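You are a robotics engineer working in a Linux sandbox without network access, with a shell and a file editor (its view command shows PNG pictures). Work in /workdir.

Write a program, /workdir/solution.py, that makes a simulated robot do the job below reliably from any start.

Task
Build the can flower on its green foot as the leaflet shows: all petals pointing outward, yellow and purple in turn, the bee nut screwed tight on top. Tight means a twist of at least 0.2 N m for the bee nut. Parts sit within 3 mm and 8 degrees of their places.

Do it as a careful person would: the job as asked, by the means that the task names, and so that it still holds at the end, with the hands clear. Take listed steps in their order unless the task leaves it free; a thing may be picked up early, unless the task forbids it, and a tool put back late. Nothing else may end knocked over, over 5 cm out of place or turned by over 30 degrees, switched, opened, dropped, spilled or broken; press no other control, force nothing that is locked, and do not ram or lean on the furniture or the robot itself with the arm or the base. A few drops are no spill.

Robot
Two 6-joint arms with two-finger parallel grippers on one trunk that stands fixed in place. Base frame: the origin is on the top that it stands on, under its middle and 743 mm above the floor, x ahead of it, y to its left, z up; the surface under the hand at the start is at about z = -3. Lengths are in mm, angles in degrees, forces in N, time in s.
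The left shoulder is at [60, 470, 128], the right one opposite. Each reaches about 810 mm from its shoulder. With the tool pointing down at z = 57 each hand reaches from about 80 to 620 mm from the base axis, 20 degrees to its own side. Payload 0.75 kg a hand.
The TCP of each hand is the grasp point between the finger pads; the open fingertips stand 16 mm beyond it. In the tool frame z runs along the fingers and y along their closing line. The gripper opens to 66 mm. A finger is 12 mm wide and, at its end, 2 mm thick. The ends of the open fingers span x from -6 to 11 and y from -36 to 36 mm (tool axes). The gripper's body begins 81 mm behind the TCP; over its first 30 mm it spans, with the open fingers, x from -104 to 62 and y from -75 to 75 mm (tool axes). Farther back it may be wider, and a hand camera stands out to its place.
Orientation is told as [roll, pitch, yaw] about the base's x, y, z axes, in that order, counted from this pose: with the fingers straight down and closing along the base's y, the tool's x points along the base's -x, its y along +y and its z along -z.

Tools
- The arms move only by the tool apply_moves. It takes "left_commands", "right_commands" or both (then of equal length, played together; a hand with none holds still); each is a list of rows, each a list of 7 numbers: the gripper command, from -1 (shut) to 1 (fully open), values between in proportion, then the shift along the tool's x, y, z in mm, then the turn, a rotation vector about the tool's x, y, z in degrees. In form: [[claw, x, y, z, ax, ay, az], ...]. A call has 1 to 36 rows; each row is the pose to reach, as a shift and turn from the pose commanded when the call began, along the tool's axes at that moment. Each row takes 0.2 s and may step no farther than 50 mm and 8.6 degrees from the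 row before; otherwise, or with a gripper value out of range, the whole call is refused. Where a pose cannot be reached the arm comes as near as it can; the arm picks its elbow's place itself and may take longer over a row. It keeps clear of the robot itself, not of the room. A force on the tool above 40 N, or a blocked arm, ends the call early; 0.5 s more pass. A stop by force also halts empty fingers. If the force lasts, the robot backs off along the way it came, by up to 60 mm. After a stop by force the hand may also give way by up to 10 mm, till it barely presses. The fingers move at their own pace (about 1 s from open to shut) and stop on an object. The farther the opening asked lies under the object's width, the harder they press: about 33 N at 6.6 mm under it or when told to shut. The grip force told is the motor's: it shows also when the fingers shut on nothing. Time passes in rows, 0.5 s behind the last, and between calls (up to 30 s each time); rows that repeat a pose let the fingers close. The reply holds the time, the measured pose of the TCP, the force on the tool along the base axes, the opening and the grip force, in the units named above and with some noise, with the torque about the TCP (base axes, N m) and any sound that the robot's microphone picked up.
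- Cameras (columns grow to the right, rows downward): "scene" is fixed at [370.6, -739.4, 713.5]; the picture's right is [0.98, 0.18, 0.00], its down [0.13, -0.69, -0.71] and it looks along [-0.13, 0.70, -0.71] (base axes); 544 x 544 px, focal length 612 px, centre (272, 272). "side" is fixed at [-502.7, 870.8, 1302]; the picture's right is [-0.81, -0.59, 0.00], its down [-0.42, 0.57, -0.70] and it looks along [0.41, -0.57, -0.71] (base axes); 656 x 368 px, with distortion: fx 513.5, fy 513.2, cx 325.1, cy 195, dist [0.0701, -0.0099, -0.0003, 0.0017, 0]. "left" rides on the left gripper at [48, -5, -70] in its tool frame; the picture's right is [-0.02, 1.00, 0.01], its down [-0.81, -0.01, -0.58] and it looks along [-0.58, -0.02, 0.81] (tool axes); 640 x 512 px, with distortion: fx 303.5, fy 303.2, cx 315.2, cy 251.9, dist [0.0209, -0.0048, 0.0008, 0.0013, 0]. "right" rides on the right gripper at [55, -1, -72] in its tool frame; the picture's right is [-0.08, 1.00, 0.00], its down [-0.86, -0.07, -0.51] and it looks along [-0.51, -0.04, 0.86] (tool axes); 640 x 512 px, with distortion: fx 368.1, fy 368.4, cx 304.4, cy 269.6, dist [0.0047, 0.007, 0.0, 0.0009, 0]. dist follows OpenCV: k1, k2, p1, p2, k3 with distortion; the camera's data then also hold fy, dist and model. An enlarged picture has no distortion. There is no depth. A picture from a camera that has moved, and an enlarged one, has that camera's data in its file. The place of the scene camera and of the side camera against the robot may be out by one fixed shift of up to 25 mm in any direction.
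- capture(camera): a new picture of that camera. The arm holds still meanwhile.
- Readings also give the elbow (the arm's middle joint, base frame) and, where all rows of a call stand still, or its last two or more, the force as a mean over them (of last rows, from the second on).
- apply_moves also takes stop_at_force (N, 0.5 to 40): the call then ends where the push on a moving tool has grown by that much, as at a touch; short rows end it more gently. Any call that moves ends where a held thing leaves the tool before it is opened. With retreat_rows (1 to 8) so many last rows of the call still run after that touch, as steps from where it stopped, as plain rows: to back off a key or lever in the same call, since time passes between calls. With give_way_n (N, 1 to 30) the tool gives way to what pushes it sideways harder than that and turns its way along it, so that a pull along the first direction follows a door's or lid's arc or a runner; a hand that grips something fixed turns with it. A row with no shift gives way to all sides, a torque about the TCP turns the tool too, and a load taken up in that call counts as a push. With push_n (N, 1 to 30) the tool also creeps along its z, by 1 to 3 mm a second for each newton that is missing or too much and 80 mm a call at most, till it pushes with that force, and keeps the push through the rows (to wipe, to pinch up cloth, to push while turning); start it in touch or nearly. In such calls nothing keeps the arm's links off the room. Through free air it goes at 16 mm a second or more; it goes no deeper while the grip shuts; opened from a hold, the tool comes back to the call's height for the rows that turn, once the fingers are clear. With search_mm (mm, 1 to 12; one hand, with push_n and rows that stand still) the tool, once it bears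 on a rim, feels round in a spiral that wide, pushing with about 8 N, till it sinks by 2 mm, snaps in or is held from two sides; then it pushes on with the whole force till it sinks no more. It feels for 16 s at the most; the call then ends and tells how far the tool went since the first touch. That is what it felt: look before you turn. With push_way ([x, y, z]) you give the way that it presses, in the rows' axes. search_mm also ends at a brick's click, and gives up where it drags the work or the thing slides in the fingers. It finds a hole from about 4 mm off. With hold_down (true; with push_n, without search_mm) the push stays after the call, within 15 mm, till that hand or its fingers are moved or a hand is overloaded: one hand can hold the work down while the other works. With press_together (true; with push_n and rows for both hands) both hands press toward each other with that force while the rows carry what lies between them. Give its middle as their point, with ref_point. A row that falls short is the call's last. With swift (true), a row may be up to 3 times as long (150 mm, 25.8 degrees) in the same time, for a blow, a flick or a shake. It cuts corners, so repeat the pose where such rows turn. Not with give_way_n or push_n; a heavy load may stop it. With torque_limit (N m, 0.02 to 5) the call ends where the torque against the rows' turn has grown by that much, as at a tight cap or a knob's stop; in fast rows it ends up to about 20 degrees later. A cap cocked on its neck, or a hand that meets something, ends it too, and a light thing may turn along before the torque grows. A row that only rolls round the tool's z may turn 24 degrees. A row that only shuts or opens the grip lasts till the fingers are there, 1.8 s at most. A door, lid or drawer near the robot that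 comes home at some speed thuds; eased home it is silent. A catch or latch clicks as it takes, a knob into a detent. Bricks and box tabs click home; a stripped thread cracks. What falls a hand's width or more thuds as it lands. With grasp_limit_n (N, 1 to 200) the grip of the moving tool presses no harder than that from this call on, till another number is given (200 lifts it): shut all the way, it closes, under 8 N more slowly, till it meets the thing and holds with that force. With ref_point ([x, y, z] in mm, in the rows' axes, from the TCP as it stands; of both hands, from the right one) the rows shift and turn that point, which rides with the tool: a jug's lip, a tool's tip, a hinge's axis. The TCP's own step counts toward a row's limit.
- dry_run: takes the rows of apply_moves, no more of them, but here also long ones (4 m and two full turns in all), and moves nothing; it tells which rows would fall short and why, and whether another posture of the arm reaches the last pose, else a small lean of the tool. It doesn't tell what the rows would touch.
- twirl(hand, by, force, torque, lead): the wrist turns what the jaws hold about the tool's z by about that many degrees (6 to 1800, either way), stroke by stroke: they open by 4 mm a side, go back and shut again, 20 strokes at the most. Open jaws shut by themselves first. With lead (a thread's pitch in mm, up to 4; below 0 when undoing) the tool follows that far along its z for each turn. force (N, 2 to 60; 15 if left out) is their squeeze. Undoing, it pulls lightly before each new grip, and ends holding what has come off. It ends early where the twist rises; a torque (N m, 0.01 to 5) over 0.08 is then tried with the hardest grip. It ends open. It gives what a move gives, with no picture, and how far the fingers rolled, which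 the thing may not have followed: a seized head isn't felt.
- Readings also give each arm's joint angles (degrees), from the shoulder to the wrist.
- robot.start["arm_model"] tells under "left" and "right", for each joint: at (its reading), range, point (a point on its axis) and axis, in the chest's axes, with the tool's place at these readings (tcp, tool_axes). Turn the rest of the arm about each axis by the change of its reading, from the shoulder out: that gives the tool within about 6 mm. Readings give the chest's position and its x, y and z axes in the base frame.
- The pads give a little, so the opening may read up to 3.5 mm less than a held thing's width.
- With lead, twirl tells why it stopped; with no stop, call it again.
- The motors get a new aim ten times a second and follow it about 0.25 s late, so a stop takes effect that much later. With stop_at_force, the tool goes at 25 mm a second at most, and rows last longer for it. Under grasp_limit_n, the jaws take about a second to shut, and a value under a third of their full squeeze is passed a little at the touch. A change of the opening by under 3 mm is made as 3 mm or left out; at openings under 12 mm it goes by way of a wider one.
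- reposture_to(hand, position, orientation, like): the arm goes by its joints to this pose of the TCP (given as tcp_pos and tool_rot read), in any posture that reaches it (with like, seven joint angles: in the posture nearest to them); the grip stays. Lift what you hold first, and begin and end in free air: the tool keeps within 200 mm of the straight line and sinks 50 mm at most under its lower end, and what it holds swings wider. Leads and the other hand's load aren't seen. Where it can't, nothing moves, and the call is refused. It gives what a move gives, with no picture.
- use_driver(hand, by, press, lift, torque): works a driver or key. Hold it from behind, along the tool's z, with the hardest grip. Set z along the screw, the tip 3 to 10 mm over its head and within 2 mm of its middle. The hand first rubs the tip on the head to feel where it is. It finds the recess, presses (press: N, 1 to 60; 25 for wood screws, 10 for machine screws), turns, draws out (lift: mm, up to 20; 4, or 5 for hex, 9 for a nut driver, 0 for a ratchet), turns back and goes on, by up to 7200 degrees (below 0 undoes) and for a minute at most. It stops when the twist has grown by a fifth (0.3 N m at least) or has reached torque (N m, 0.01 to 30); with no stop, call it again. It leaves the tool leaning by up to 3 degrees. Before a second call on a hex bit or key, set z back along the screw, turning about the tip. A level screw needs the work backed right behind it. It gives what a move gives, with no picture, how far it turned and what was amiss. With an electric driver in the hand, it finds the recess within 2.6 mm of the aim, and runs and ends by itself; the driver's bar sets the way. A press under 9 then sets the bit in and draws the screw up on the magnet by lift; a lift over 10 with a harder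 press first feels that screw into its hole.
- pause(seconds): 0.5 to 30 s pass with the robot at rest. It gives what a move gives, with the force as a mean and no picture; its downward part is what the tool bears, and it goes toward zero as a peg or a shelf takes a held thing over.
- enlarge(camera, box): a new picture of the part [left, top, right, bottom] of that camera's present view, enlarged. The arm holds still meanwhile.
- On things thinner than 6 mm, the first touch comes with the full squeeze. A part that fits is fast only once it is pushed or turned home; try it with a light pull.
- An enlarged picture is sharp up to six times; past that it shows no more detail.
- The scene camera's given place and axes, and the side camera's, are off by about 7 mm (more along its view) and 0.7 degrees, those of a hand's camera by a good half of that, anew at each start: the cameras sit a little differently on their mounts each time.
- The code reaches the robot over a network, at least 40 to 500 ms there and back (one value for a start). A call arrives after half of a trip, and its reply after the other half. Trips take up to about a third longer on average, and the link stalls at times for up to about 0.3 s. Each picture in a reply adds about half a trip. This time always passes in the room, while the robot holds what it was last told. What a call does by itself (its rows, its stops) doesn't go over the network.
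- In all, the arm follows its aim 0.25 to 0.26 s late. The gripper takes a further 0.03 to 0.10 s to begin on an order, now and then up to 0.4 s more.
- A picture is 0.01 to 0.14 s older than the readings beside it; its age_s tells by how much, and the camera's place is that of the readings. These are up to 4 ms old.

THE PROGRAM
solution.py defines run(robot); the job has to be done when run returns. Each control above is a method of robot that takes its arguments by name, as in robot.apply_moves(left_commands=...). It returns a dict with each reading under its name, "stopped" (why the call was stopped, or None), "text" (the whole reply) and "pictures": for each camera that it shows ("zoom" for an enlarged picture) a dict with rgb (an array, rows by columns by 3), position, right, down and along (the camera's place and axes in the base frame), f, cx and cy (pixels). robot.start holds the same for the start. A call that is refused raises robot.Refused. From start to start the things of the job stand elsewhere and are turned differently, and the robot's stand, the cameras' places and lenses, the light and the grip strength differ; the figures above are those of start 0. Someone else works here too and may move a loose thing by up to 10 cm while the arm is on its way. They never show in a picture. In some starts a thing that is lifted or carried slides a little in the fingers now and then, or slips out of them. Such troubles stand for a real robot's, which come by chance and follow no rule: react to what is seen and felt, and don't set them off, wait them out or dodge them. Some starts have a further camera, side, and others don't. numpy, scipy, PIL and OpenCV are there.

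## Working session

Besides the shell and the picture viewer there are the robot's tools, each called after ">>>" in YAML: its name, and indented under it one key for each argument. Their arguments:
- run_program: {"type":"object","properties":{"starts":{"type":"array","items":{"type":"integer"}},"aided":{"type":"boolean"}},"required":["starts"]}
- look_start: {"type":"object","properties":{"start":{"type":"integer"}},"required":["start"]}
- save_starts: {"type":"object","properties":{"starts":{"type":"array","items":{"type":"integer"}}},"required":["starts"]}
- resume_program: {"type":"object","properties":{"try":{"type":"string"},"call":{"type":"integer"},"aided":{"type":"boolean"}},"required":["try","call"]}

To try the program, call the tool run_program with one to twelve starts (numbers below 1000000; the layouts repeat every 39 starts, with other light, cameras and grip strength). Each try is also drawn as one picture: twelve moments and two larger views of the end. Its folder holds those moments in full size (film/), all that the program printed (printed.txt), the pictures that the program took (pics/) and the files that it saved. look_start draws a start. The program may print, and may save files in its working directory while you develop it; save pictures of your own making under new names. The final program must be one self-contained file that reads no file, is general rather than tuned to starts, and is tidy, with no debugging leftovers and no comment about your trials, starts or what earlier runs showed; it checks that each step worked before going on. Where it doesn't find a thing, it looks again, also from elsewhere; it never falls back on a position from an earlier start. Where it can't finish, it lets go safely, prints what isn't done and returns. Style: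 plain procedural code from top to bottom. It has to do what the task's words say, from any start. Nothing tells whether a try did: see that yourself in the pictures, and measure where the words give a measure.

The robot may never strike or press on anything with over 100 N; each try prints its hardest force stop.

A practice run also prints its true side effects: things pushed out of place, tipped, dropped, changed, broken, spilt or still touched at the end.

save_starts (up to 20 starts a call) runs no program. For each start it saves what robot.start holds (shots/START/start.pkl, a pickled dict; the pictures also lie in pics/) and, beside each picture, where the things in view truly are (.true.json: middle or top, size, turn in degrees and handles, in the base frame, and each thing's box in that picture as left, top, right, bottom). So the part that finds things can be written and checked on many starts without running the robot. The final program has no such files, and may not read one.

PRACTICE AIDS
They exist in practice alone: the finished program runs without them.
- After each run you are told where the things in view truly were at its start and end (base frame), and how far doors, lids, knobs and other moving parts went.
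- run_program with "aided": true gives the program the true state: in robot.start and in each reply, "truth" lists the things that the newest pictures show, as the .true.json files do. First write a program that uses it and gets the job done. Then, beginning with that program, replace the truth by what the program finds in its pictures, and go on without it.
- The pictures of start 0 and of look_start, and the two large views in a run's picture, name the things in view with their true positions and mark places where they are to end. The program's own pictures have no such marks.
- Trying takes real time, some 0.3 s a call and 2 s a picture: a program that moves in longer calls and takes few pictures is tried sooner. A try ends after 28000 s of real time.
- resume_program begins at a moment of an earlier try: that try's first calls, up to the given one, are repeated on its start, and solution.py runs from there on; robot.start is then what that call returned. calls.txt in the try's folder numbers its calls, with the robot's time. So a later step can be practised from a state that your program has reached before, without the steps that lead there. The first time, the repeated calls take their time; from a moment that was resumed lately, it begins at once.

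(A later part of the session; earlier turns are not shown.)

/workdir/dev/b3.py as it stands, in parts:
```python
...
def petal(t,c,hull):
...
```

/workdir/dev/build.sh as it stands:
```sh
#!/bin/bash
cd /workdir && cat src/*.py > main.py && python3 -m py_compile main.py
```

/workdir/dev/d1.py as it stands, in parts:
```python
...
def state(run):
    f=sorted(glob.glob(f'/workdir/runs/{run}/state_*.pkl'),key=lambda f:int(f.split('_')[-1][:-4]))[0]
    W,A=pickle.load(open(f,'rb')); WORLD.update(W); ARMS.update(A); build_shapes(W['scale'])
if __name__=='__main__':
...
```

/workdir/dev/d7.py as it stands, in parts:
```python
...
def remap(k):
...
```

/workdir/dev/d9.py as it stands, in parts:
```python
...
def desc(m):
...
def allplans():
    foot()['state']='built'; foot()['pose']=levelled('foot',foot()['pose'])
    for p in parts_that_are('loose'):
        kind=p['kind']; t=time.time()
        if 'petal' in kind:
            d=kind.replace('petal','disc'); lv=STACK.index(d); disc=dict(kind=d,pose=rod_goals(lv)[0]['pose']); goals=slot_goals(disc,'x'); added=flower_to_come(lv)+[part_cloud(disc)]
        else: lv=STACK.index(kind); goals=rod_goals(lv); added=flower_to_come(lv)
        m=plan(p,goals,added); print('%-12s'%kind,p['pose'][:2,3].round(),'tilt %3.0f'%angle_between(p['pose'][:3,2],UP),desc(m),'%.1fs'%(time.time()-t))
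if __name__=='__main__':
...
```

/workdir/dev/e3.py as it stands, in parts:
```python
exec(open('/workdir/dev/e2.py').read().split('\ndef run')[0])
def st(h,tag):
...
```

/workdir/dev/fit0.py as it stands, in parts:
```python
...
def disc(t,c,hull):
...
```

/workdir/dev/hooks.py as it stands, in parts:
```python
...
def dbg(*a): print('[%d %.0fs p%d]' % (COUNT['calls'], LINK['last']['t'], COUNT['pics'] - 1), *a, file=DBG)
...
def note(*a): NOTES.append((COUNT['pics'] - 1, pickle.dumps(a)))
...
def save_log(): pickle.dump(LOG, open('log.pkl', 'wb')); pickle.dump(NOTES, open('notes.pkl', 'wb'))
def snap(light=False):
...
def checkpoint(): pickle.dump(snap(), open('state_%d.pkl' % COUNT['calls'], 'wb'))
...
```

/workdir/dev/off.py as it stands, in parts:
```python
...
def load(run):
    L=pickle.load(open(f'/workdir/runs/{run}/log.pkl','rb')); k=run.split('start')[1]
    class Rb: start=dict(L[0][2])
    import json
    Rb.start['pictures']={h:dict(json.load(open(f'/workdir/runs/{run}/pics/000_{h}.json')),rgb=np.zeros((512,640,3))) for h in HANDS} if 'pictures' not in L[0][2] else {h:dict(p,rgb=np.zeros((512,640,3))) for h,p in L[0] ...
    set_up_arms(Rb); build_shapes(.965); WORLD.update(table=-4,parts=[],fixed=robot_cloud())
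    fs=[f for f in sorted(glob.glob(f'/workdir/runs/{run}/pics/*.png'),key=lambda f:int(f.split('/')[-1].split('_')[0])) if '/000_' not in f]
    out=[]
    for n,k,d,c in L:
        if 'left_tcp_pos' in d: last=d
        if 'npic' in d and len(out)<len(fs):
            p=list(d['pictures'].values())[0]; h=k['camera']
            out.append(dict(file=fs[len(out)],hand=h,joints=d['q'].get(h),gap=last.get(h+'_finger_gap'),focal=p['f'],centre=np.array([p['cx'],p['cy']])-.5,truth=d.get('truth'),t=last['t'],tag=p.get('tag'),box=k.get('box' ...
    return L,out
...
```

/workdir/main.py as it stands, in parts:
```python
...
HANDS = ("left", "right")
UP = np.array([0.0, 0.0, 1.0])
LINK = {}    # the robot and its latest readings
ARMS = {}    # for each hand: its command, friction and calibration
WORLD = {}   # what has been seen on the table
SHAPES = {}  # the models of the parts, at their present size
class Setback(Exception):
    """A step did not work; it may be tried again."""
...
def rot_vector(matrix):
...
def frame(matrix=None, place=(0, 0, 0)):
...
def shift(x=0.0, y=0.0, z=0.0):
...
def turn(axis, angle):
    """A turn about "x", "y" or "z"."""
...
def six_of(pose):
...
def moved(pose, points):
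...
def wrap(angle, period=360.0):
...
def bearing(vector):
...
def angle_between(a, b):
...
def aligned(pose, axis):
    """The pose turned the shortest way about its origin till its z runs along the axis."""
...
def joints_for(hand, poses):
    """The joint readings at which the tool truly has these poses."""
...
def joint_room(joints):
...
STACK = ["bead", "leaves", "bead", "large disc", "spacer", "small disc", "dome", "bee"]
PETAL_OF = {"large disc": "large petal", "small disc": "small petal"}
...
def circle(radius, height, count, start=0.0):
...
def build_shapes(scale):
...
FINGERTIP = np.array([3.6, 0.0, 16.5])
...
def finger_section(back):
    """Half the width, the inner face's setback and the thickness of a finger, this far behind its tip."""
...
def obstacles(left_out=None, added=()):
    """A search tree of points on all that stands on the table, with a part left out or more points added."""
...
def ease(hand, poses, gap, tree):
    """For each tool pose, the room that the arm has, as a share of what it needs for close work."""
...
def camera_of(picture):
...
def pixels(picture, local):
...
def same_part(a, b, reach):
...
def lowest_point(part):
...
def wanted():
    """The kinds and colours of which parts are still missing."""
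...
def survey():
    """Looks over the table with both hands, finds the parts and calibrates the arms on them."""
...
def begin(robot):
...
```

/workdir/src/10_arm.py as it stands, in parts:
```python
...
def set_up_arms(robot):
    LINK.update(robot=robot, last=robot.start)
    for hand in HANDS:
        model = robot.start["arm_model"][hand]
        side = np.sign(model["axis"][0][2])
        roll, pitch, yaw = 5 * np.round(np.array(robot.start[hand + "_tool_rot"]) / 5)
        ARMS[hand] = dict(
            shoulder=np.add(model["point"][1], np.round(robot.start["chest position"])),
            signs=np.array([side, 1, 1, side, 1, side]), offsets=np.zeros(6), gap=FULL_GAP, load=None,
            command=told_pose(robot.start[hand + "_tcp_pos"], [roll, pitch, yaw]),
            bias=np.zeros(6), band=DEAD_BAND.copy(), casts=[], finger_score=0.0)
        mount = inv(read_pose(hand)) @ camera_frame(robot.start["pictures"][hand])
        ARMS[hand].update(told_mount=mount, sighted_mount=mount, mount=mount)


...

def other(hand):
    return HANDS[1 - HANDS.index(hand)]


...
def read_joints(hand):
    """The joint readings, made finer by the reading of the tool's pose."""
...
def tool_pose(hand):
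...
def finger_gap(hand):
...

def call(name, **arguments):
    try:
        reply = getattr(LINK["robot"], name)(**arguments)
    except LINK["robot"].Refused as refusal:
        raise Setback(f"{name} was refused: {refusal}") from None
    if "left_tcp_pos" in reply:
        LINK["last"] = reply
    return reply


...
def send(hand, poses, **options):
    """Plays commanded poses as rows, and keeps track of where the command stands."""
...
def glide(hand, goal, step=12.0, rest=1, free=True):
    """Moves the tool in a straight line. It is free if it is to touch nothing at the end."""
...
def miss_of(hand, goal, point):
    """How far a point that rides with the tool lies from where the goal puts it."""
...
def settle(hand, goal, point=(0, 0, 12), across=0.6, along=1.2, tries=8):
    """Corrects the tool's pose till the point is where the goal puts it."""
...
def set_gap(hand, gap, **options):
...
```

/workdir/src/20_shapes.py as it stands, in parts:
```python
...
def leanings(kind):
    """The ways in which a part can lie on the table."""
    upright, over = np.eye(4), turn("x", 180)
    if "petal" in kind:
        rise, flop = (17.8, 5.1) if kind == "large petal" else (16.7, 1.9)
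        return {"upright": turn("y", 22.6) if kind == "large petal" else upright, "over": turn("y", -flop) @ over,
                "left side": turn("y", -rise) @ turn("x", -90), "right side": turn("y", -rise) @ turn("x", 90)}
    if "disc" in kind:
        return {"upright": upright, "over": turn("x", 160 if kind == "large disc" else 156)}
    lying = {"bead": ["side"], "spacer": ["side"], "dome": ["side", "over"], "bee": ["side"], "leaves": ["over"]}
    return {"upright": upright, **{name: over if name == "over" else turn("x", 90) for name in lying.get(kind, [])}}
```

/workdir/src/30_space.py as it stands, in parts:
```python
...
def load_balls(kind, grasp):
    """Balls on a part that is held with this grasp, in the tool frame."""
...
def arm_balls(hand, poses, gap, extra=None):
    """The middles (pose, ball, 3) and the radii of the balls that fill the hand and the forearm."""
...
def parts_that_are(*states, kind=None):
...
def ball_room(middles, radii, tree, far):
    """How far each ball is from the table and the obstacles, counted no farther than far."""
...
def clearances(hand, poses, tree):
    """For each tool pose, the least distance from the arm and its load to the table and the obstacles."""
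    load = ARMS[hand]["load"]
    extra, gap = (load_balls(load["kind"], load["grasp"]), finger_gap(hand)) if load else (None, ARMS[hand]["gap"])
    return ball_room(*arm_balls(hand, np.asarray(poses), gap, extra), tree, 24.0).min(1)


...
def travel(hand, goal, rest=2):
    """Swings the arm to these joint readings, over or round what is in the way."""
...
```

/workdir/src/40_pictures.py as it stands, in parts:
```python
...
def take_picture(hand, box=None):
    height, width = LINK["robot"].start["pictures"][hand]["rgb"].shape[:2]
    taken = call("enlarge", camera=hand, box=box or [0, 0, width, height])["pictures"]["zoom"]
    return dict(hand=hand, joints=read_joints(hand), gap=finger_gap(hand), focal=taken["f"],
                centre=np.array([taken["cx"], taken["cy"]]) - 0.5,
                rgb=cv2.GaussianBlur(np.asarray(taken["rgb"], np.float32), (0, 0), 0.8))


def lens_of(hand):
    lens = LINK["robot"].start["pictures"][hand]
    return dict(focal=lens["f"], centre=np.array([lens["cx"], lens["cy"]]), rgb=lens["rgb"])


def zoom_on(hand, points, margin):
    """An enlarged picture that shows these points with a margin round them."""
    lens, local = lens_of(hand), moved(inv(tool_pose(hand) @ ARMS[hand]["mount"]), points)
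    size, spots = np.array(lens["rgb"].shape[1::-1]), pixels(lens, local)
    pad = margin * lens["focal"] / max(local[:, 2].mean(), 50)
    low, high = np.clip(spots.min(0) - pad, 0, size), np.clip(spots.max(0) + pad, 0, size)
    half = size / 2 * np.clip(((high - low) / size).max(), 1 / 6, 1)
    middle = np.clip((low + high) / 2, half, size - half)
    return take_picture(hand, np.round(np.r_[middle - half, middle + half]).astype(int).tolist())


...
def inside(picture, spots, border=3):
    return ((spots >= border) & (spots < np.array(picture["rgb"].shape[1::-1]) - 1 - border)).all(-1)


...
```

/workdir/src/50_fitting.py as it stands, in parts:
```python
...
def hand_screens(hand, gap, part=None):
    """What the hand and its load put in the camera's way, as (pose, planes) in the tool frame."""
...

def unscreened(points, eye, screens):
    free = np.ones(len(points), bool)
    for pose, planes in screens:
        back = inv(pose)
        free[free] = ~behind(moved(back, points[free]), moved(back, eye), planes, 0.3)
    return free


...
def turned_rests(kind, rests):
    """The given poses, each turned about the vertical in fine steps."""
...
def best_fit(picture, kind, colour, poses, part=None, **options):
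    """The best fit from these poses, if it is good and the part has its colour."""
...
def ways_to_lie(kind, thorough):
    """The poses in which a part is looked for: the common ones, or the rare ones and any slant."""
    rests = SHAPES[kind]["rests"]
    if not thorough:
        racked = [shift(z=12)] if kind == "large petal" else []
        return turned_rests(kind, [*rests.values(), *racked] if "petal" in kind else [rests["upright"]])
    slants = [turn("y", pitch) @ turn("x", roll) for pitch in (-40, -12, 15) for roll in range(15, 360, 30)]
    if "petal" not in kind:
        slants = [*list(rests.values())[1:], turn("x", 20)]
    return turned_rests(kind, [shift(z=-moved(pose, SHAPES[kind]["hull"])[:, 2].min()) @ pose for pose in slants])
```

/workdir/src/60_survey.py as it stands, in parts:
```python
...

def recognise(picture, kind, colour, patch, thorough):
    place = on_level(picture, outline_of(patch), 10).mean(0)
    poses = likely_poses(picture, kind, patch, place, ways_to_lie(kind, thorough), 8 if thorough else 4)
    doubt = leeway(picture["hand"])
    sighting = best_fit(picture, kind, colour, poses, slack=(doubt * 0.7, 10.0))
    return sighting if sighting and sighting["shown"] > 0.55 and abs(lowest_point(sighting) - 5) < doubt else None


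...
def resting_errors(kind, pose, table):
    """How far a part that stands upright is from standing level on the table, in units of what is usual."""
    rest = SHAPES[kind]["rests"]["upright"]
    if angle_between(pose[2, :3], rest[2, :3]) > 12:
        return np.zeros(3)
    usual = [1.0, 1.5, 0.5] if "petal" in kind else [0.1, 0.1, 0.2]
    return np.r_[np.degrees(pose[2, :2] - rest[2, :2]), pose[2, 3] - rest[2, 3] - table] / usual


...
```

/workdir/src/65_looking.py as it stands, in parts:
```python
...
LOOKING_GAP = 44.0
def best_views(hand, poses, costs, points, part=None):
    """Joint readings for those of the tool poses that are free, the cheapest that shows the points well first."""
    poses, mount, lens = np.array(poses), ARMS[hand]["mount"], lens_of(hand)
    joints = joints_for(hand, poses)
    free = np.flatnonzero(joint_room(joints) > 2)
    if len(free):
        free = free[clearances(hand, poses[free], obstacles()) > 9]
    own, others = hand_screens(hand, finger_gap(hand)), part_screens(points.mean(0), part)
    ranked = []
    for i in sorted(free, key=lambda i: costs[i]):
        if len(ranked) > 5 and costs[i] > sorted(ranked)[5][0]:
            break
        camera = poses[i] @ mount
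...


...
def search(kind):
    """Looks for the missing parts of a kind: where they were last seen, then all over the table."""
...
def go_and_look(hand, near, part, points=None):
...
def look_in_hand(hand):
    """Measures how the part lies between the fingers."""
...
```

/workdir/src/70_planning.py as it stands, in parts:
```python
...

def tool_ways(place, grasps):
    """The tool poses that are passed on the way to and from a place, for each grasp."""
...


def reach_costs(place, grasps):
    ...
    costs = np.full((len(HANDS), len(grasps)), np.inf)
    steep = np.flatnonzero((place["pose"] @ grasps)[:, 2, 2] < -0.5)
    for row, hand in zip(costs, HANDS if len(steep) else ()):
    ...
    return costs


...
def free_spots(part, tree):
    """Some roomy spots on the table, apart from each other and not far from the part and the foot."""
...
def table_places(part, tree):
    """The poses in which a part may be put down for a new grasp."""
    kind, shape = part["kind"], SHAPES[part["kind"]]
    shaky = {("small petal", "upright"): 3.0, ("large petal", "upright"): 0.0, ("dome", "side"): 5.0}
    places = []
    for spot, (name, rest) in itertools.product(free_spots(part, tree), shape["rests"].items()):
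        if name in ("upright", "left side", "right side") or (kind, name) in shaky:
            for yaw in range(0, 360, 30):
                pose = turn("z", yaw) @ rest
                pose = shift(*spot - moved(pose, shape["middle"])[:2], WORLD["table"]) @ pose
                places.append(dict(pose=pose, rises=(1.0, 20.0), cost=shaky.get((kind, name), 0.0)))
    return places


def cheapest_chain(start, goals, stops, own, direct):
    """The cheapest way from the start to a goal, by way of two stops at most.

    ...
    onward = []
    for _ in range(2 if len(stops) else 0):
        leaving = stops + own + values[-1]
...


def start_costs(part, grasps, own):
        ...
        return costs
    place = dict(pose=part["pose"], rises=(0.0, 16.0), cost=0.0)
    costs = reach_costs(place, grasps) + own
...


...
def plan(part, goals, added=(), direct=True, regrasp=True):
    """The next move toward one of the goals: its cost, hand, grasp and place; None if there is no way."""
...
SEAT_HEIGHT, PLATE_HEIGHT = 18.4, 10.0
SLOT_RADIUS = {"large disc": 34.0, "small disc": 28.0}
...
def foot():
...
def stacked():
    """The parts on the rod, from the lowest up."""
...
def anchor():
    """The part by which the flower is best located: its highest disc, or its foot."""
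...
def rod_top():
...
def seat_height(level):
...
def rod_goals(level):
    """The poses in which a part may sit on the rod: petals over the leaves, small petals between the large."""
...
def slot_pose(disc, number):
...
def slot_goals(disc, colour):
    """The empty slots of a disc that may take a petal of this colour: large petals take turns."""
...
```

```bash
cd /workdir && python3 - <<'E'
import sys; sys.path.insert(0,'/workdir/dev'); from ed import sub
s=open('src/70_planning.py').read()
a=s.index('GRIPS = '); b=s.index('def tool_ways')
s=s[:a]+'''# For each kind: the width at which it is gripped, and the height of the fingertips on it.
GRIPS = {"bead": (18, 14), "leaves": (15.9, 4.5), "large disc": (20, 14.5), "spacer": (20, 5.5), "dome": (28, 3.6),
         "small disc": (20, 14.5), "bee": (26, 4.5), "large petal": (11.8, 3.5), "small petal": (11.8, 3.5)}
# Leans of the tool from a part's axis, each with how far the fingertips' lower corner stays short of that axis.
LEANS = ((0, 5.1), (8, 4.6), (16, 3.8), (25, 3.0), (35, 2.2), (45, 1.5), (42, 3.3), (54, 1.9), (65, 0.4), (78, -1.7))
PLAY = 8.0
REGRASP_COST = 7.0


def grip_width(kind):
    return GRIPS[kind][0] * WORLD["scale"]


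def grasp_of(azimuth, lean, short):
    """The tool's pose in a part's frame, with the fingertips' lower corners beside its origin."""
    side = -1 if lean < 0 else 1
    corner = FINGERTIP - [side * finger_section(0)[0], 0, 0]
    return turn("z", azimuth) @ shift(side * short) @ turn("y", 180 + lean) @ shift(*-corner)


def knob_height(kind, grasp):
    """How low the fingertips can take a petal's knob and still be clear of its blade and of the disc."""
    rim = [[x * half, side * (gap / 2 + setback), -back] for back in (0, 3, 7, 12, 20) for side in (-1, 1)
           for half, setback, thickness in [finger_section(back)] for x in np.linspace(-1, 1, 7)
           for gap in (grip_width(kind), grip_width(kind) + PLAY + 2 * thickness)]
    x, y, z = moved(grasp, FINGERTIP + rim).T
    return max(3.3, (1.4 + 0.25 * x - z)[(x > 0) & (np.abs(y) < 1.5 + 0.5 * x)].max(initial=0))


def grasps_for(kind):
    """The grasps of a kind of part, and how awkward each is."""
    grasps, scale = [], WORLD["scale"]
    for azimuth, (lean, short) in itertools.product(range(0, 360, 15), [*LEANS, *np.multiply(LEANS[1:], [-1, 1])]):
        grasp, cost = grasp_of(azimuth, lean, 1.5 if kind == "bee" else short), (lean / 32) ** 2
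        if "petal" in kind:
            height = knob_height(kind, grasp)
            contact = height + max(short, 0) * np.tan(np.radians(abs(lean)))
            if contact < 8.2 * scale:
                grasps.append((shift(z=height) @ grasp, cost + 0.35 * (contact - 3.3) ** 2))
            if azimuth % 180 == 90 and abs(lean) < 60:
                grasps.append((turn("x", 180) @ shift(z=1.6) @ grasp_of(azimuth, lean, min(short, 90 / max(abs(lean), 1) - 1)), 2.0))
        elif abs(lean) < 60 and (kind != "leaves" or abs(wrap(azimuth, 180)) <= 30):
            grasps.append((shift(z=GRIPS[kind][1] * scale) @ grasp, cost))
            if kind in ("dome", "leaves") and abs(lean) > 30:
                grasps.append((shift(z=7) @ turn("x", 180) @ grasp, 2.0))
    return np.array([grasp for grasp, _ in grasps]), np.array([cost for _, cost in grasps])


'''+s[b:]
open('src/70_planning.py','w').write(s)
sub('70_planning.py','[:, 2, 2] < -0.5)','[:, 2, 2] < -0.15)')
sub('70_planning.py','''    shaky = {("small petal", "upright"): 3.0, ("large petal", "upright"): 0.0, ("dome", "side"): 5.0}
    places = []
    for spot, (name, rest) in itertools.product(free_spots(part, tree), shape["rests"].items()):
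        if name in ("upright", "left side", "right side") or (kind, name) in shaky:
            for yaw in range(0, 360, 30):
                pose = turn("z", yaw) @ rest
                pose = shift(*spot - moved(pose, shape["middle"])[:2], WORLD["table"]) @ pose
                places.append(dict(pose=pose, rises=(1.0, 20.0), cost=shaky.get((kind, name), 0.0)))
    return places''','''    rests = [rest for name, rest in shape["rests"].items()
             if name != "on its tab" and rest[2, 2] > part["pose"][2, 2] - 0.6]
    places = []
    for spot, rest, yaw in itertools.product(free_spots(part, tree), rests, range(0, 360, 30)):
        pose = turn("z", yaw) @ rest
        pose = shift(*spot - moved(pose, shape["middle"])[:2], WORLD["table"]) @ pose
        places.append(dict(pose=pose, rises=(0.7, 20.0), cost=0.0))
        if part["pose"][2, 2] < -0.5 and abs(rest[2, 2]) < 0.5:
            places.append(dict(pose=pose, rises=(6.5, 20.0), cost=1.0))
    return places''')
sub('70_planning.py','''    kind, shape = part["kind"], SHAPES[part["kind"]]
    rests =''','''    shape = SHAPES[part["kind"]]
    rests =''')
sub('70_planning.py','range(2 if len(stops) else 0)','range(3 if len(stops) else 0)')
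sub('70_planning.py','by way of two stops','by way of three stops')
sub('20_shapes.py','''        rise, flop = (17.8, 5.1) if kind == "large petal" else (16.7, 1.9)
        return {"upright": turn("y", 22.6) if kind == "large petal" else upright, "over": turn("y", -flop) @ over,
''','''        nod, rise, flop = (22.6, 17.8, 5.1) if kind == "large petal" else (26.2, 16.7, 1.9)
        return {"upright": turn("y", nod), "on its tab": upright, "over": turn("y", -flop) @ over,
''')
sub('60_survey.py','''    rest = SHAPES[kind]["rests"]["upright"]
    if angle''','''    rest = SHAPES[kind]["rests"]["on its tab" if kind == "small petal" else "upright"]
    if angle''')
sub('50_fitting.py','''        racked = [shift(z=12)] if kind == "large petal" else []
        return turned_rests(kind, [*rests.values(), *racked] if "petal" in kind else [rests["upright"]])''','''        return turned_rests(kind, rests.values() if "petal" in kind else [rests["upright"]])''')
sub('60_survey.py','def recognise(picture, kind, colour, patch, thorough):','def recognise(picture, kind, colour, patch, thorough, part=None):')
sub('60_survey.py','sighting = best_fit(picture, kind, colour, poses, slack','sighting = best_fit(picture, kind, colour, poses, part, slack')
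E
sed -i '/for az in range/d; s/^        m=plan(p,goals,added); print/        m=plan(p,goals,added)\n        if not m or m["cost"]>.5: print/' dev/d9.py
dev/build.sh; cd dev; export OMP_NUM_THREADS=1; python3 d9.py 015_start{0,38,15,22,9,29}
```

```text
1.1457040309906006 34481
large petal  [ 231. -378.] tilt 175  23.3 r az -270 lean  180 steps 3 6.6s
1.204866647720337 45055
large petal  [482. -81.] tilt  23   7.6 r az -165 lean    8 steps 2 1.0s
large petal  [314. -52.] tilt  22   1.1 l az  -30 lean   16 steps 1 0.8s
small petal  [459. 465.] tilt  90 NONE 0.1s
large petal  [542.   1.] tilt  23  10.0 r az   45 lean  -45 steps 2 0.9s
1.1867060661315918 33664
large petal  [ 347. -290.] tilt 174  15.4 r az -270 lean -145 steps 2 5.2s
bead         [ 98. 281.] tilt   0   0.6 l az    0 lean  -16 steps 1 0.2s
large petal  [ 400. -268.] tilt  90 NONE 0.1s
1.0953469276428223 38285
small disc   [349. -85.] tilt   0   0.5 l az -105 lean  -16 steps 1 0.5s
large petal  [ 162. -228.] tilt  23   0.7 r az -210 lean  -16 steps 1 0.3s
large petal  [ 254. -279.] tilt 175  15.1 r az -270 lean  126 steps 2 4.6s
large petal  [ 156. -106.] tilt  23   0.7 r az   30 lean   16 steps 1 0.3s
large petal  [ 322. -270.] tilt  90 NONE 0.1s
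dome         [454. -86.] tilt   0   0.6 r az -135 lean  -25 steps 1 0.6s
0.9425268173217773 38098
small petal  [598. 262.] tilt   1   2.0 l az   45 lean   35 steps 1 0.2s
large petal  [ 464. -265.] tilt  22   1.6 r az  -45 lean   16 steps 1 0.6s
small petal  [395. 282.] tilt  90   8.4 l az   75 lean   65 steps 1 0.2s
1.0026485919952393 36149
large petal  [ 165. -116.] tilt  23   0.6 r az -180 lean   -0 steps 1 0.6s
large petal  [ 214. -379.] tilt  23   0.8 r az -180 lean   16 steps 1 0.5s
small petal  [484.  33.] tilt   0   0.7 l az    0 lean   16 steps 1 0.3s
```

```bash
cd /workdir && cat > dev/d10.py <<'E'
from d9 import *
ims=[]
for k in sys.argv[1:]:
    L,P=load(k); remap(k)
    for p in WORLD['parts']:
        if 'petal' in p['kind'] and abs(p['pose'][2,2])<.3:
            print(k,p['pose'])
            G,own=grasps_for(p['kind']); T=p['pose']@G; ok=T[:,2,2]<-.5; h='left' if p['pose'][1,3]>0 else 'right'
            e=ease(h,T[ok],19.3,obstacles(p)); e0=ease(h,T[ok],19.3,cKDTree(np.zeros((1,3))))
            for g,a,b,c,r in zip(G[ok],e,e0,own[ok],joint_room(joints_for(h,T[ok]))):
                if b>.5: print(desc(dict(grasp=g,cost=c,hand=h,steps=0)),'ease %.1f table %.1f room %.0f'%(a,b,r))
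            c=[]
            for q in P:
                l=moved(inv(camera_of(q)),p['pose'][:3,3]); uv=pixels(q,l)
                if (uv>40).all() and (uv<[600,470]).all(): c.append((q['focal']/l[2],q['file']))
            ims+=[cv2.resize(cv2.imread(f),(480,384)) for _,f in sorted(c)[::-1][:3]]
cv2.imwrite('/workdir/view/a.png',np.vstack([np.hstack(ims[i:i+3]) for i in range(0,len(ims),3)]))
E
cd dev; export OMP_NUM_THREADS=1; python3 d10.py 015_start{38,15,22}
```

```text
1.042362928390503 45055
015_start38 [[  0.08   0.02   1.   458.64]
 [ -0.95  -0.29   0.08 464.68]
 [  0.29  -0.96  -0.    -3.82]
 [  0.     0.     0.     1.  ]]
1.07633376121521 33664
015_start15 [[   0.77   -0.25   -0.59  400.09]
 [  -0.56    0.18   -0.81 -268.48]
 [   0.31    0.95   -0.01    4.  ]
 [   0.      0.      0.      1.  ]]
  7.6 r az   75 lean   42 steps 0 ease -0.5 table 0.9 room 15
  7.5 r az   75 lean   54 steps 0 ease 0.5 table 1.0 room 4
  6.8 r az   75 lean   65 steps 0 ease 0.3 table 1.1 room 8
  7.5 r az -105 lean  -54 steps 0 ease -2.5 table 1.0 room 4
  6.8 r az -105 lean  -65 steps 0 ease 0.3 table 1.1 room 7
1.0128881931304932 38285
015_start22 [[   0.6     0.19    0.78  322.12]
 [  -0.74   -0.23    0.62 -269.74]
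 [   0.3    -0.95    0.      5.15]
 [   0.      0.      0.      1.  ]]
  6.8 r az -255 lean  -65 steps 0 ease 0.6 table 0.6 room 39
  6.8 r az  -75 lean   65 steps 0 ease 0.6 table 0.6 room -10
```

View /workdir/view/a.png

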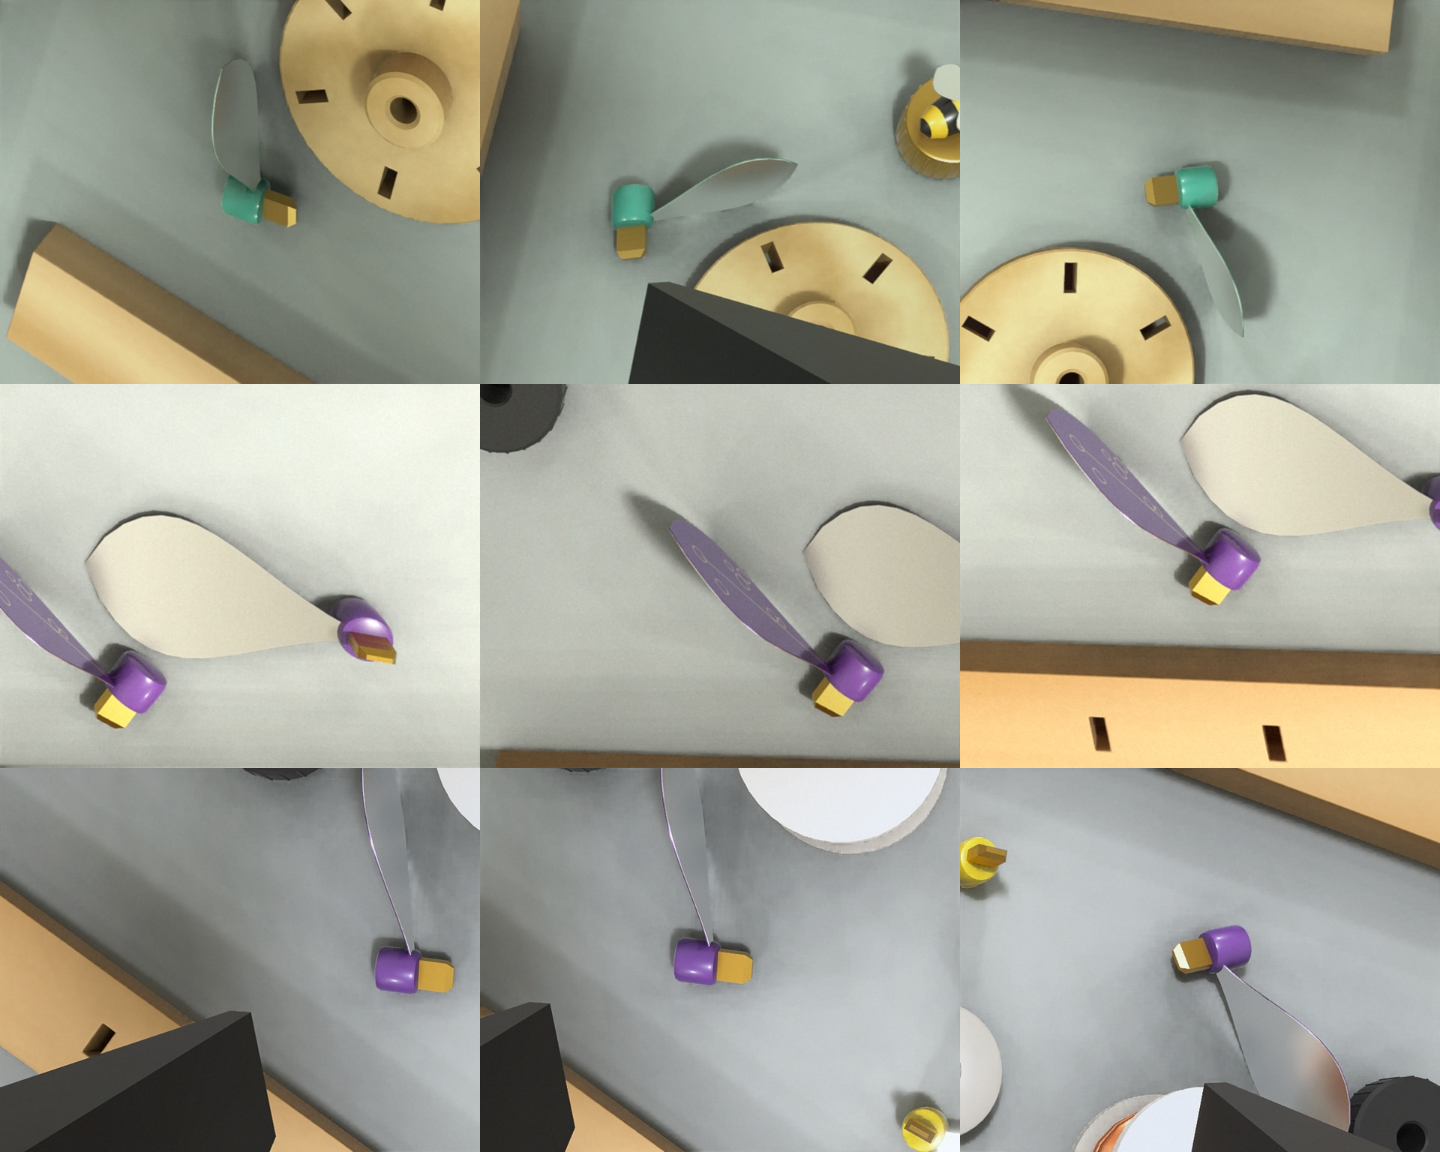

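```bash
cd /workdir && python3 - <<'E'
import sys; sys.path.insert(0,'/workdir/dev'); from ed import sub
sub('70_planning.py','rises=(0.0, 16.0), cost=0.0)','rises=(max(0.3 - lowest_point(part), 0), 16.0), cost=0.0)')
sub('50_fitting.py','''def unscreened(points, eye, screens):''','''def unscreened(points, eye, screens, margin=0.3):''')
sub('50_fitting.py','planes, 0.3)','planes, margin)')
E
cat > src/80_handling.py <<'E'
# ---------------------------------------------------------------- taking parts, and putting them in their places

def lose(part):
    part["state"] = "lost"
    raise Setback(f"the {part['kind']} is not where it was")


def pick(hand, part, grasp):
    """Takes a loose part after a last look at it, lifts it, and sees how it is held."""
    kind, planned, width = part["kind"], dict(part), grip_width(part["kind"])
    ARMS[hand]["gap"] = max(LOOKING_GAP, width + 2 * PLAY)
    if not go_and_look(hand, part["pose"] @ grasp, part):
        lose(part)
    if not same_part(part, planned, 5):
        raise Setback(f"the {kind} has shifted")
    goal = part["pose"] @ grasp
    ARMS[hand]["gap"] = width + PLAY
    travel(hand, joints_for(hand, goal @ shift(z=-30)), rest=0)
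    hover = goal @ shift(z=-(22 if kind == "bee" else 12))
    glide(hand, hover, step=8)
    settle(hand, hover, FINGERTIP, across=0.8, along=2.5)
    glide(hand, goal, step=5)
    settle(hand, goal, FINGERTIP, across=1.0, along=0.9, tries=5)
    part["grasp"] = inv(part["pose"]) @ tool_pose(hand)
    part["grasp"] = part["grasp"] @ shift(y=moved(inv(part["grasp"]), UP * moved(grasp, FINGERTIP))[1])
    set_gap(hand, 0)
    part["state"], ARMS[hand]["load"] = "held", part
    glide(hand, shift(z=20) @ tool_pose(hand), step=6)
    if finger_gap(hand) < 3 or not look_in_hand(hand):
        raise Setback(f"the {kind} is not held well")


def let_go(hand, part, state):
    """Opens the fingers a little and draws them back from a part."""
    tool = tool_pose(hand)
    part.update(state=state, pose=tool @ inv(part.pop("grasp")))
    ARMS[hand]["load"] = None
    set_gap(hand, grip_width(part["kind"]) + PLAY)
    glide(hand, tool @ shift(z=-25), step=7, rest=0, free=False)
    return tool


def put_down(hand, part, place):
    """Sets a part on the table for a new grasp, and sees how it comes to lie."""
    goal = shift(z=place["rises"][0]) @ place["pose"] @ part["grasp"]
    travel(hand, joints_for(hand, shift(z=19) @ goal))
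    look_in_hand(hand)
    goal = shift(z=place["rises"][0]) @ place["pose"] @ part["grasp"]
    glide(hand, shift(z=5) @ goal, step=6)
    glide(hand, goal, step=3, free=False)
    if miss_of(hand, goal, FINGERTIP)[2] > 1:
        glide(hand, shift(z=-miss_of(hand, goal, FINGERTIP)[2]) @ goal, step=3, free=False)
    let_go(hand, part, "loose")


def look_at_flower(hand, near, points=None):
    """Measures where the flower stands now, and how its highest disc is turned."""
    part = anchor()
    before = part["pose"]
    if not go_and_look(hand, near, part, points):
        if len(parts_that_are("built")) == 1:
            lose(part)
        raise Setback("the flower is not seen")
    for rider in parts_that_are("built"):
        if rider["kind"] == PETAL_OF.get(part["kind"]):
            rider["pose"] = part["pose"] @ inv(before) @ rider["pose"]
        elif rider is not part:
            rider["pose"] = shift(*(part["pose"] - before)[:3, 3]) @ rider["pose"]


def enter(hand, part, pose, lead, depth):
    """Brings a point of the held part to just over where a pose puts it, and lowers it. Tells if it went in."""
    above = shift(z=4) @ pose
    travel(hand, joints_for(hand, shift(z=8) @ above @ part["grasp"]), rest=1)
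    if not look_in_hand(hand):
        raise Setback(f"the {part['kind']} is not seen in the hand")
    point = moved(inv(part["grasp"]), lead)
    glide(hand, above @ part["grasp"], step=5)
    settle(hand, above @ part["grasp"], point, across=0.45, along=1.8)
    goal = shift(z=-depth) @ pose @ part["grasp"]
    glide(hand, goal, step=3, free=False)
    if miss_of(hand, goal, point)[2] > depth - 3.5:
        glide(hand, shift(z=-2.5) @ goal, step=3, free=False)
    if miss_of(hand, goal, point)[2] > depth - 3.5:
        glide(hand, shift(z=8) @ above @ part["grasp"], step=5)
        raise Setback(f"the {part['kind']} did not go in")


def thread(hand, part, place):
    """Slides a part down the rod, as far as the hand can follow it."""
    level = len(stacked())
    seat = frame(place["pose"][:3, :3], foot()["pose"][:3, 3] + UP * seat_height(level))
    top = rod_top()[2] - seat[2, 3]
    enter(hand, part, shift(z=top) @ seat, np.zeros(3), 7.0)
    tree, rise = obstacles(), 0.0
    while rise < place["rises"][0] and ease(hand, [shift(z=rise) @ seat @ part["grasp"]], finger_gap(hand) + PLAY, tree)[0] < 0.5:
        rise += 2
    glide(hand, shift(z=rise) @ seat @ part["grasp"], step=7, free=False)
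    near = let_go(hand, part, "built")
    part["pose"] = seat
    check_seated(hand, part, near)


def plant(hand, petal, slot):
    """Pushes a petal's tab into a slot of the highest disc."""
    seat = aligned(slot_pose(anchor(), slot), UP + anchor()["pose"][:3, 2])
    tab = SHAPES[petal["kind"]]["hull"][:, 2].min()
    enter(hand, petal, shift(z=-tab) @ seat, UP * tab, 6.0)
    glide(hand, shift(z=-0.7) @ seat @ petal["grasp"], step=3, free=False)
    near = let_go(hand, petal, "built")
    petal.update(pose=seat, slot=slot)
    check_seated(hand, petal, near)


def check_seated(hand, part, near):
    seat = part["pose"]
    ARMS[hand]["gap"] = LOOKING_GAP
    if not go_and_look(hand, near, part):
        lose(part)
    error = six_of(inv(seat) @ part["pose"])
    if norm(error[:3]) > 3 or norm(error[3:5]) > 8:
        part["state"] = "loose"
        raise Setback(f"the {part['kind']} does not sit in its place")


E
cat > src/90_job.py <<'E'
# ---------------------------------------------------------------- the job

ATTEMPTS = 12


def goals_for(part):
    return slot_goals(anchor(), part["colour"]) if "petal" in part["kind"] else rod_goals(len(stacked()))


def next_move(kind):
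    """The part of this kind to deal with now, and its next move. Parts that lie awkwardly go first."""
    parts = parts_that_are("held") or sorted(parts_that_are("loose", kind=kind), key=lambda part: (
        len(part["failed"]) // 3, part["pose"][2, 2] > 0.6, norm(part["pose"][:2, 3] - foot()["pose"][:2, 3])))
    for part in parts:
        move = plan(part, goals_for(part))
        if move:
            return part, move
    raise Setback(f"there is no way to get a {kind} to its place")


def carry_out(part, move):
    """Makes one move with a part. If that fails, moves like it become dearer."""
    hand, place = move["hand"], move["place"]
    part["failed"].append((hand, (part if part["state"] == "loose" else place)["pose"] @ move["grasp"]))
    if part["state"] == "loose":
        pick(hand, part, move["grasp"])
    elif not move["final"]:
        put_down(hand, part, place)
    elif "slot" in place:
        rim = moved(anchor()["pose"], circle(SLOT_RADIUS[anchor()["kind"]] + 6, PLATE_HEIGHT + 1, 18))
        look_at_flower(hand, place["pose"] @ part["grasp"], np.vstack([rim, moved(place["pose"], circle(6, 1, 10))]))
        plant(hand, part, place["slot"])
    else:
        look_at_flower(hand, shift(z=place["rises"][-1] - 10) @ place["pose"] @ part["grasp"])
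        thread(hand, part, place)
    part["failed"].pop()


def regain():
    """After a setback: notes what has left the fingers, and sets back what is held but not seen."""
    for hand in HANDS:
        part = ARMS[hand]["load"]
        if part and finger_gap(hand) < 3:
            part.update(state="lost", pose=tool_pose(hand) @ inv(part.pop("grasp")))
            ARMS[hand]["load"] = None


def add_part(kind):
    """Adds one part of this kind to the flower. Tells if that worked."""
    before = len(parts_that_are("built", kind=kind))
    for _ in range(2 * ATTEMPTS):
        try:
            regain()
            if not parts_that_are("held") and not search(kind) and not parts_that_are("loose", kind=kind):
                break
            carry_out(*next_move(kind))
        except Setback as setback:
            print(f"Setback: {setback}.")
        if len(parts_that_are("built", kind=kind)) > before:
            return True
    return False


E
cat >> dev/hooks.py <<'E'
def desc(m):
    if not m: return 'NONE'
    g=m['grasp']; return '%.1f %s az %.0f lean %.0f steps %d'%(m['cost'],m['hand'][0],wrap(bearing(g[:3,1])-90),np.degrees(np.arctan2(g[2,0],-g[2,2])),m['steps'])
def _wrap(name, after):
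    f = globals()[name]
    def g(*a, **k):
        ctx = after(*a, **k); next(ctx)
        try: r = f(*a, **k)
        except Setback as e:
            try: ctx.send(e)
            except StopIteration: pass
            raise
        try: ctx.send(r)
        except StopIteration: pass
        return r
    globals()[name] = g
FITS = []
def _bf(*a, **k):
    r = yield
    FITS.append(r)
_wrap('best_fit', _bf)
def _fits(): return [('%.2f/%.2f' % (s['score'], s['shown']) if s else None) for s in FITS]
def _idx(part): return [p is part for p in WORLD['parts']].index(True)
def _la(hand, part, *a, **k):
    FITS.clear(); b = part['pose']; before = pickle.dumps(snap(True)); r = yield
    dbg('  look_at', part['kind'], r, _fits(), (part['pose'] - b)[:3, 3].round(1), six_of(inv(b) @ part['pose'])[3:].round(1)); note('look_at', hand, _idx(part), list(FITS), pickle.loads(before))
_wrap('look_at', _la)
def _lh(hand, *a, **k):
    FITS.clear(); part = ARMS[hand]['load']; b = inv(part['grasp']); before = pickle.dumps(snap(True)); r = yield
    n = inv(part['grasp']); dbg('  in_hand', r, _fits(), 'gap', finger_gap(hand), (n - b)[:3, 3].round(1), rot_vector(n[:3, :3] @ b[:3, :3].T).round(1)); note('in_hand', hand, _idx(part), list(FITS), pickle.loads(before))
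_wrap('look_in_hand', _lh)
def _co(part, move):
    if part['state'] == 'loose': checkpoint(); save_log()
    dbg('MOVE', part['kind'], part['colour'], part['state'], part['pose'][:3, 3].round(), 'tilt %.0f' % angle_between(part['pose'][:3, 2], UP), desc(move), move['place'].get('slot', '')); r = yield
    if r: dbg('SETBACK', r)
_wrap('carry_out', _co)
def _se(hand, goal, point=(0, 0, 12), *a, **k):
    c = COUNT['calls']; m = miss_of(hand, goal, point); r = yield
    dbg('    settle', r, COUNT['calls'] - c, m.round(1), miss_of(hand, goal, point).round(1))
_wrap('settle', _se)
def _gl(hand, goal, step=12.0, rest=1, free=True, **k):
    r = yield
    if not free and rest: dbg('    push', miss_of(hand, goal, FINGERTIP).round(1), LINK['last'][hand + '_ft_force'])
_wrap('glide', _gl)
def restore(robot, f):
    W, A = pickle.load(open('/workdir/runs/' + f, 'rb')); LINK.update(robot=robot, last=robot.start); WORLD.update(W); ARMS.update(A); build_shapes(W['scale'])
E
python3 - <<'E'
import sys; sys.path.insert(0,'/workdir/dev'); from ed import sub
sub('40_pictures.py','''    height, width = LINK["robot"].start["pictures"][hand]["rgb"].shape[:2]
    taken = call("enlarge", camera=hand, box=box or [0, 0, width, height])["pictures"]["zoom"]
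    return dict(hand=hand, joints=read_joints(hand), gap=finger_gap(hand), focal=taken["f"],
                centre=np.array([taken["cx"], taken["cy"]]) - 0.5,
                rgb=cv2.GaussianBlur(np.asarray(taken["rgb"], np.float32), (0, 0), 0.8))


def lens_of(hand):
    lens = LINK["robot"].start["pictures"][hand]
    return dict(focal=lens["f"], centre=np.array([lens["cx"], lens["cy"]]), rgb=lens["rgb"])
''','''    taken = call("enlarge", camera=hand, box=box or [0, 0, *ARMS[hand]["lens"]["size"].tolist()])["pictures"]["zoom"]
    return dict(lens_of(taken), hand=hand, joints=read_joints(hand), gap=finger_gap(hand),
                rgb=cv2.GaussianBlur(np.asarray(taken["rgb"], np.float32), (0, 0), 0.8))
''')
sub('40_pictures.py','''    lens, local = lens_of(hand), moved(inv(tool_pose(hand) @ ARMS[hand]["mount"]), points)
    size, spots = np.array(lens["rgb"].shape[1::-1]), pixels(lens, local)''','''    lens, local = ARMS[hand]["lens"], moved(inv(tool_pose(hand) @ ARMS[hand]["mount"]), points)
    size, spots = lens["size"], pixels(lens, local)''')
sub('40_pictures.py','(spots < np.array(picture["rgb"].shape[1::-1]) - 1 - border)','(spots < picture["size"] - 1 - border)')
sub('65_looking.py','lens_of(hand)','ARMS[hand]["lens"]')
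sub('65_looking.py','hand_screens(hand, finger_gap(hand))','hand_screens(hand, coming_gap(hand))')
sub('30_space.py','''    extra, gap = (load_balls(load["kind"], load["grasp"]), finger_gap(hand)) if load else (None, ARMS[hand]["gap"])
    return ball_room(*arm_balls(hand, np.asarray(poses), gap, extra), tree, 24.0).min(1)''','''    extra = load_balls(load["kind"], load["grasp"]) if load else None
    return ball_room(*arm_balls(hand, np.asarray(poses), coming_gap(hand), extra), tree, 24.0).min(1)''')
sub('10_arm.py','''def call(name''','''def coming_gap(hand):
    """The opening that the fingers have, or take with the next move."""
    return finger_gap(hand) if ARMS[hand]["load"] else ARMS[hand]["gap"]


def call(name''')
sub('10_arm.py','''def other(hand):''','''def lens_of(picture):
    return dict(focal=picture["f"], centre=np.array([picture["cx"], picture["cy"]]) - 0.5,
                size=np.array(np.shape(picture["rgb"])[1::-1]))


def other(hand):''')
sub('10_arm.py','ARMS[hand].update(told_mount=mount, sighted_mount=mount, mount=mount)','ARMS[hand].update(told_mount=mount, sighted_mount=mount, mount=mount, lens=lens_of(robot.start["pictures"][hand]))')
sub('/workdir/dev/off.py',"out.append(dict(file=","out.append(dict(size=np.array([640,512]),file=")
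sub('/workdir/dev/d1.py',"ARMS.update(A);","[ARMS[h].update(A[h]) for h in HANDS];")
E
cat > dev/e6.py <<'E'
def run(robot):
    try:
        begin(robot); survey(); foot()['state']='built'
        dbg(WORLD['calibration'],wanted(),[ARMS[h]['finger_score'] for h in HANDS],round(time.time()-T0),round(time.process_time()))
        global ATTEMPTS; ATTEMPTS=3
        for kind in STACK[:4]+['large petal']*3:
            if not add_part(kind): break
    finally: save_log(); print(COUNT,round(time.time()-T0),round(time.process_time()))
E
dev/use.sh e6
```

```text
(no output)
```

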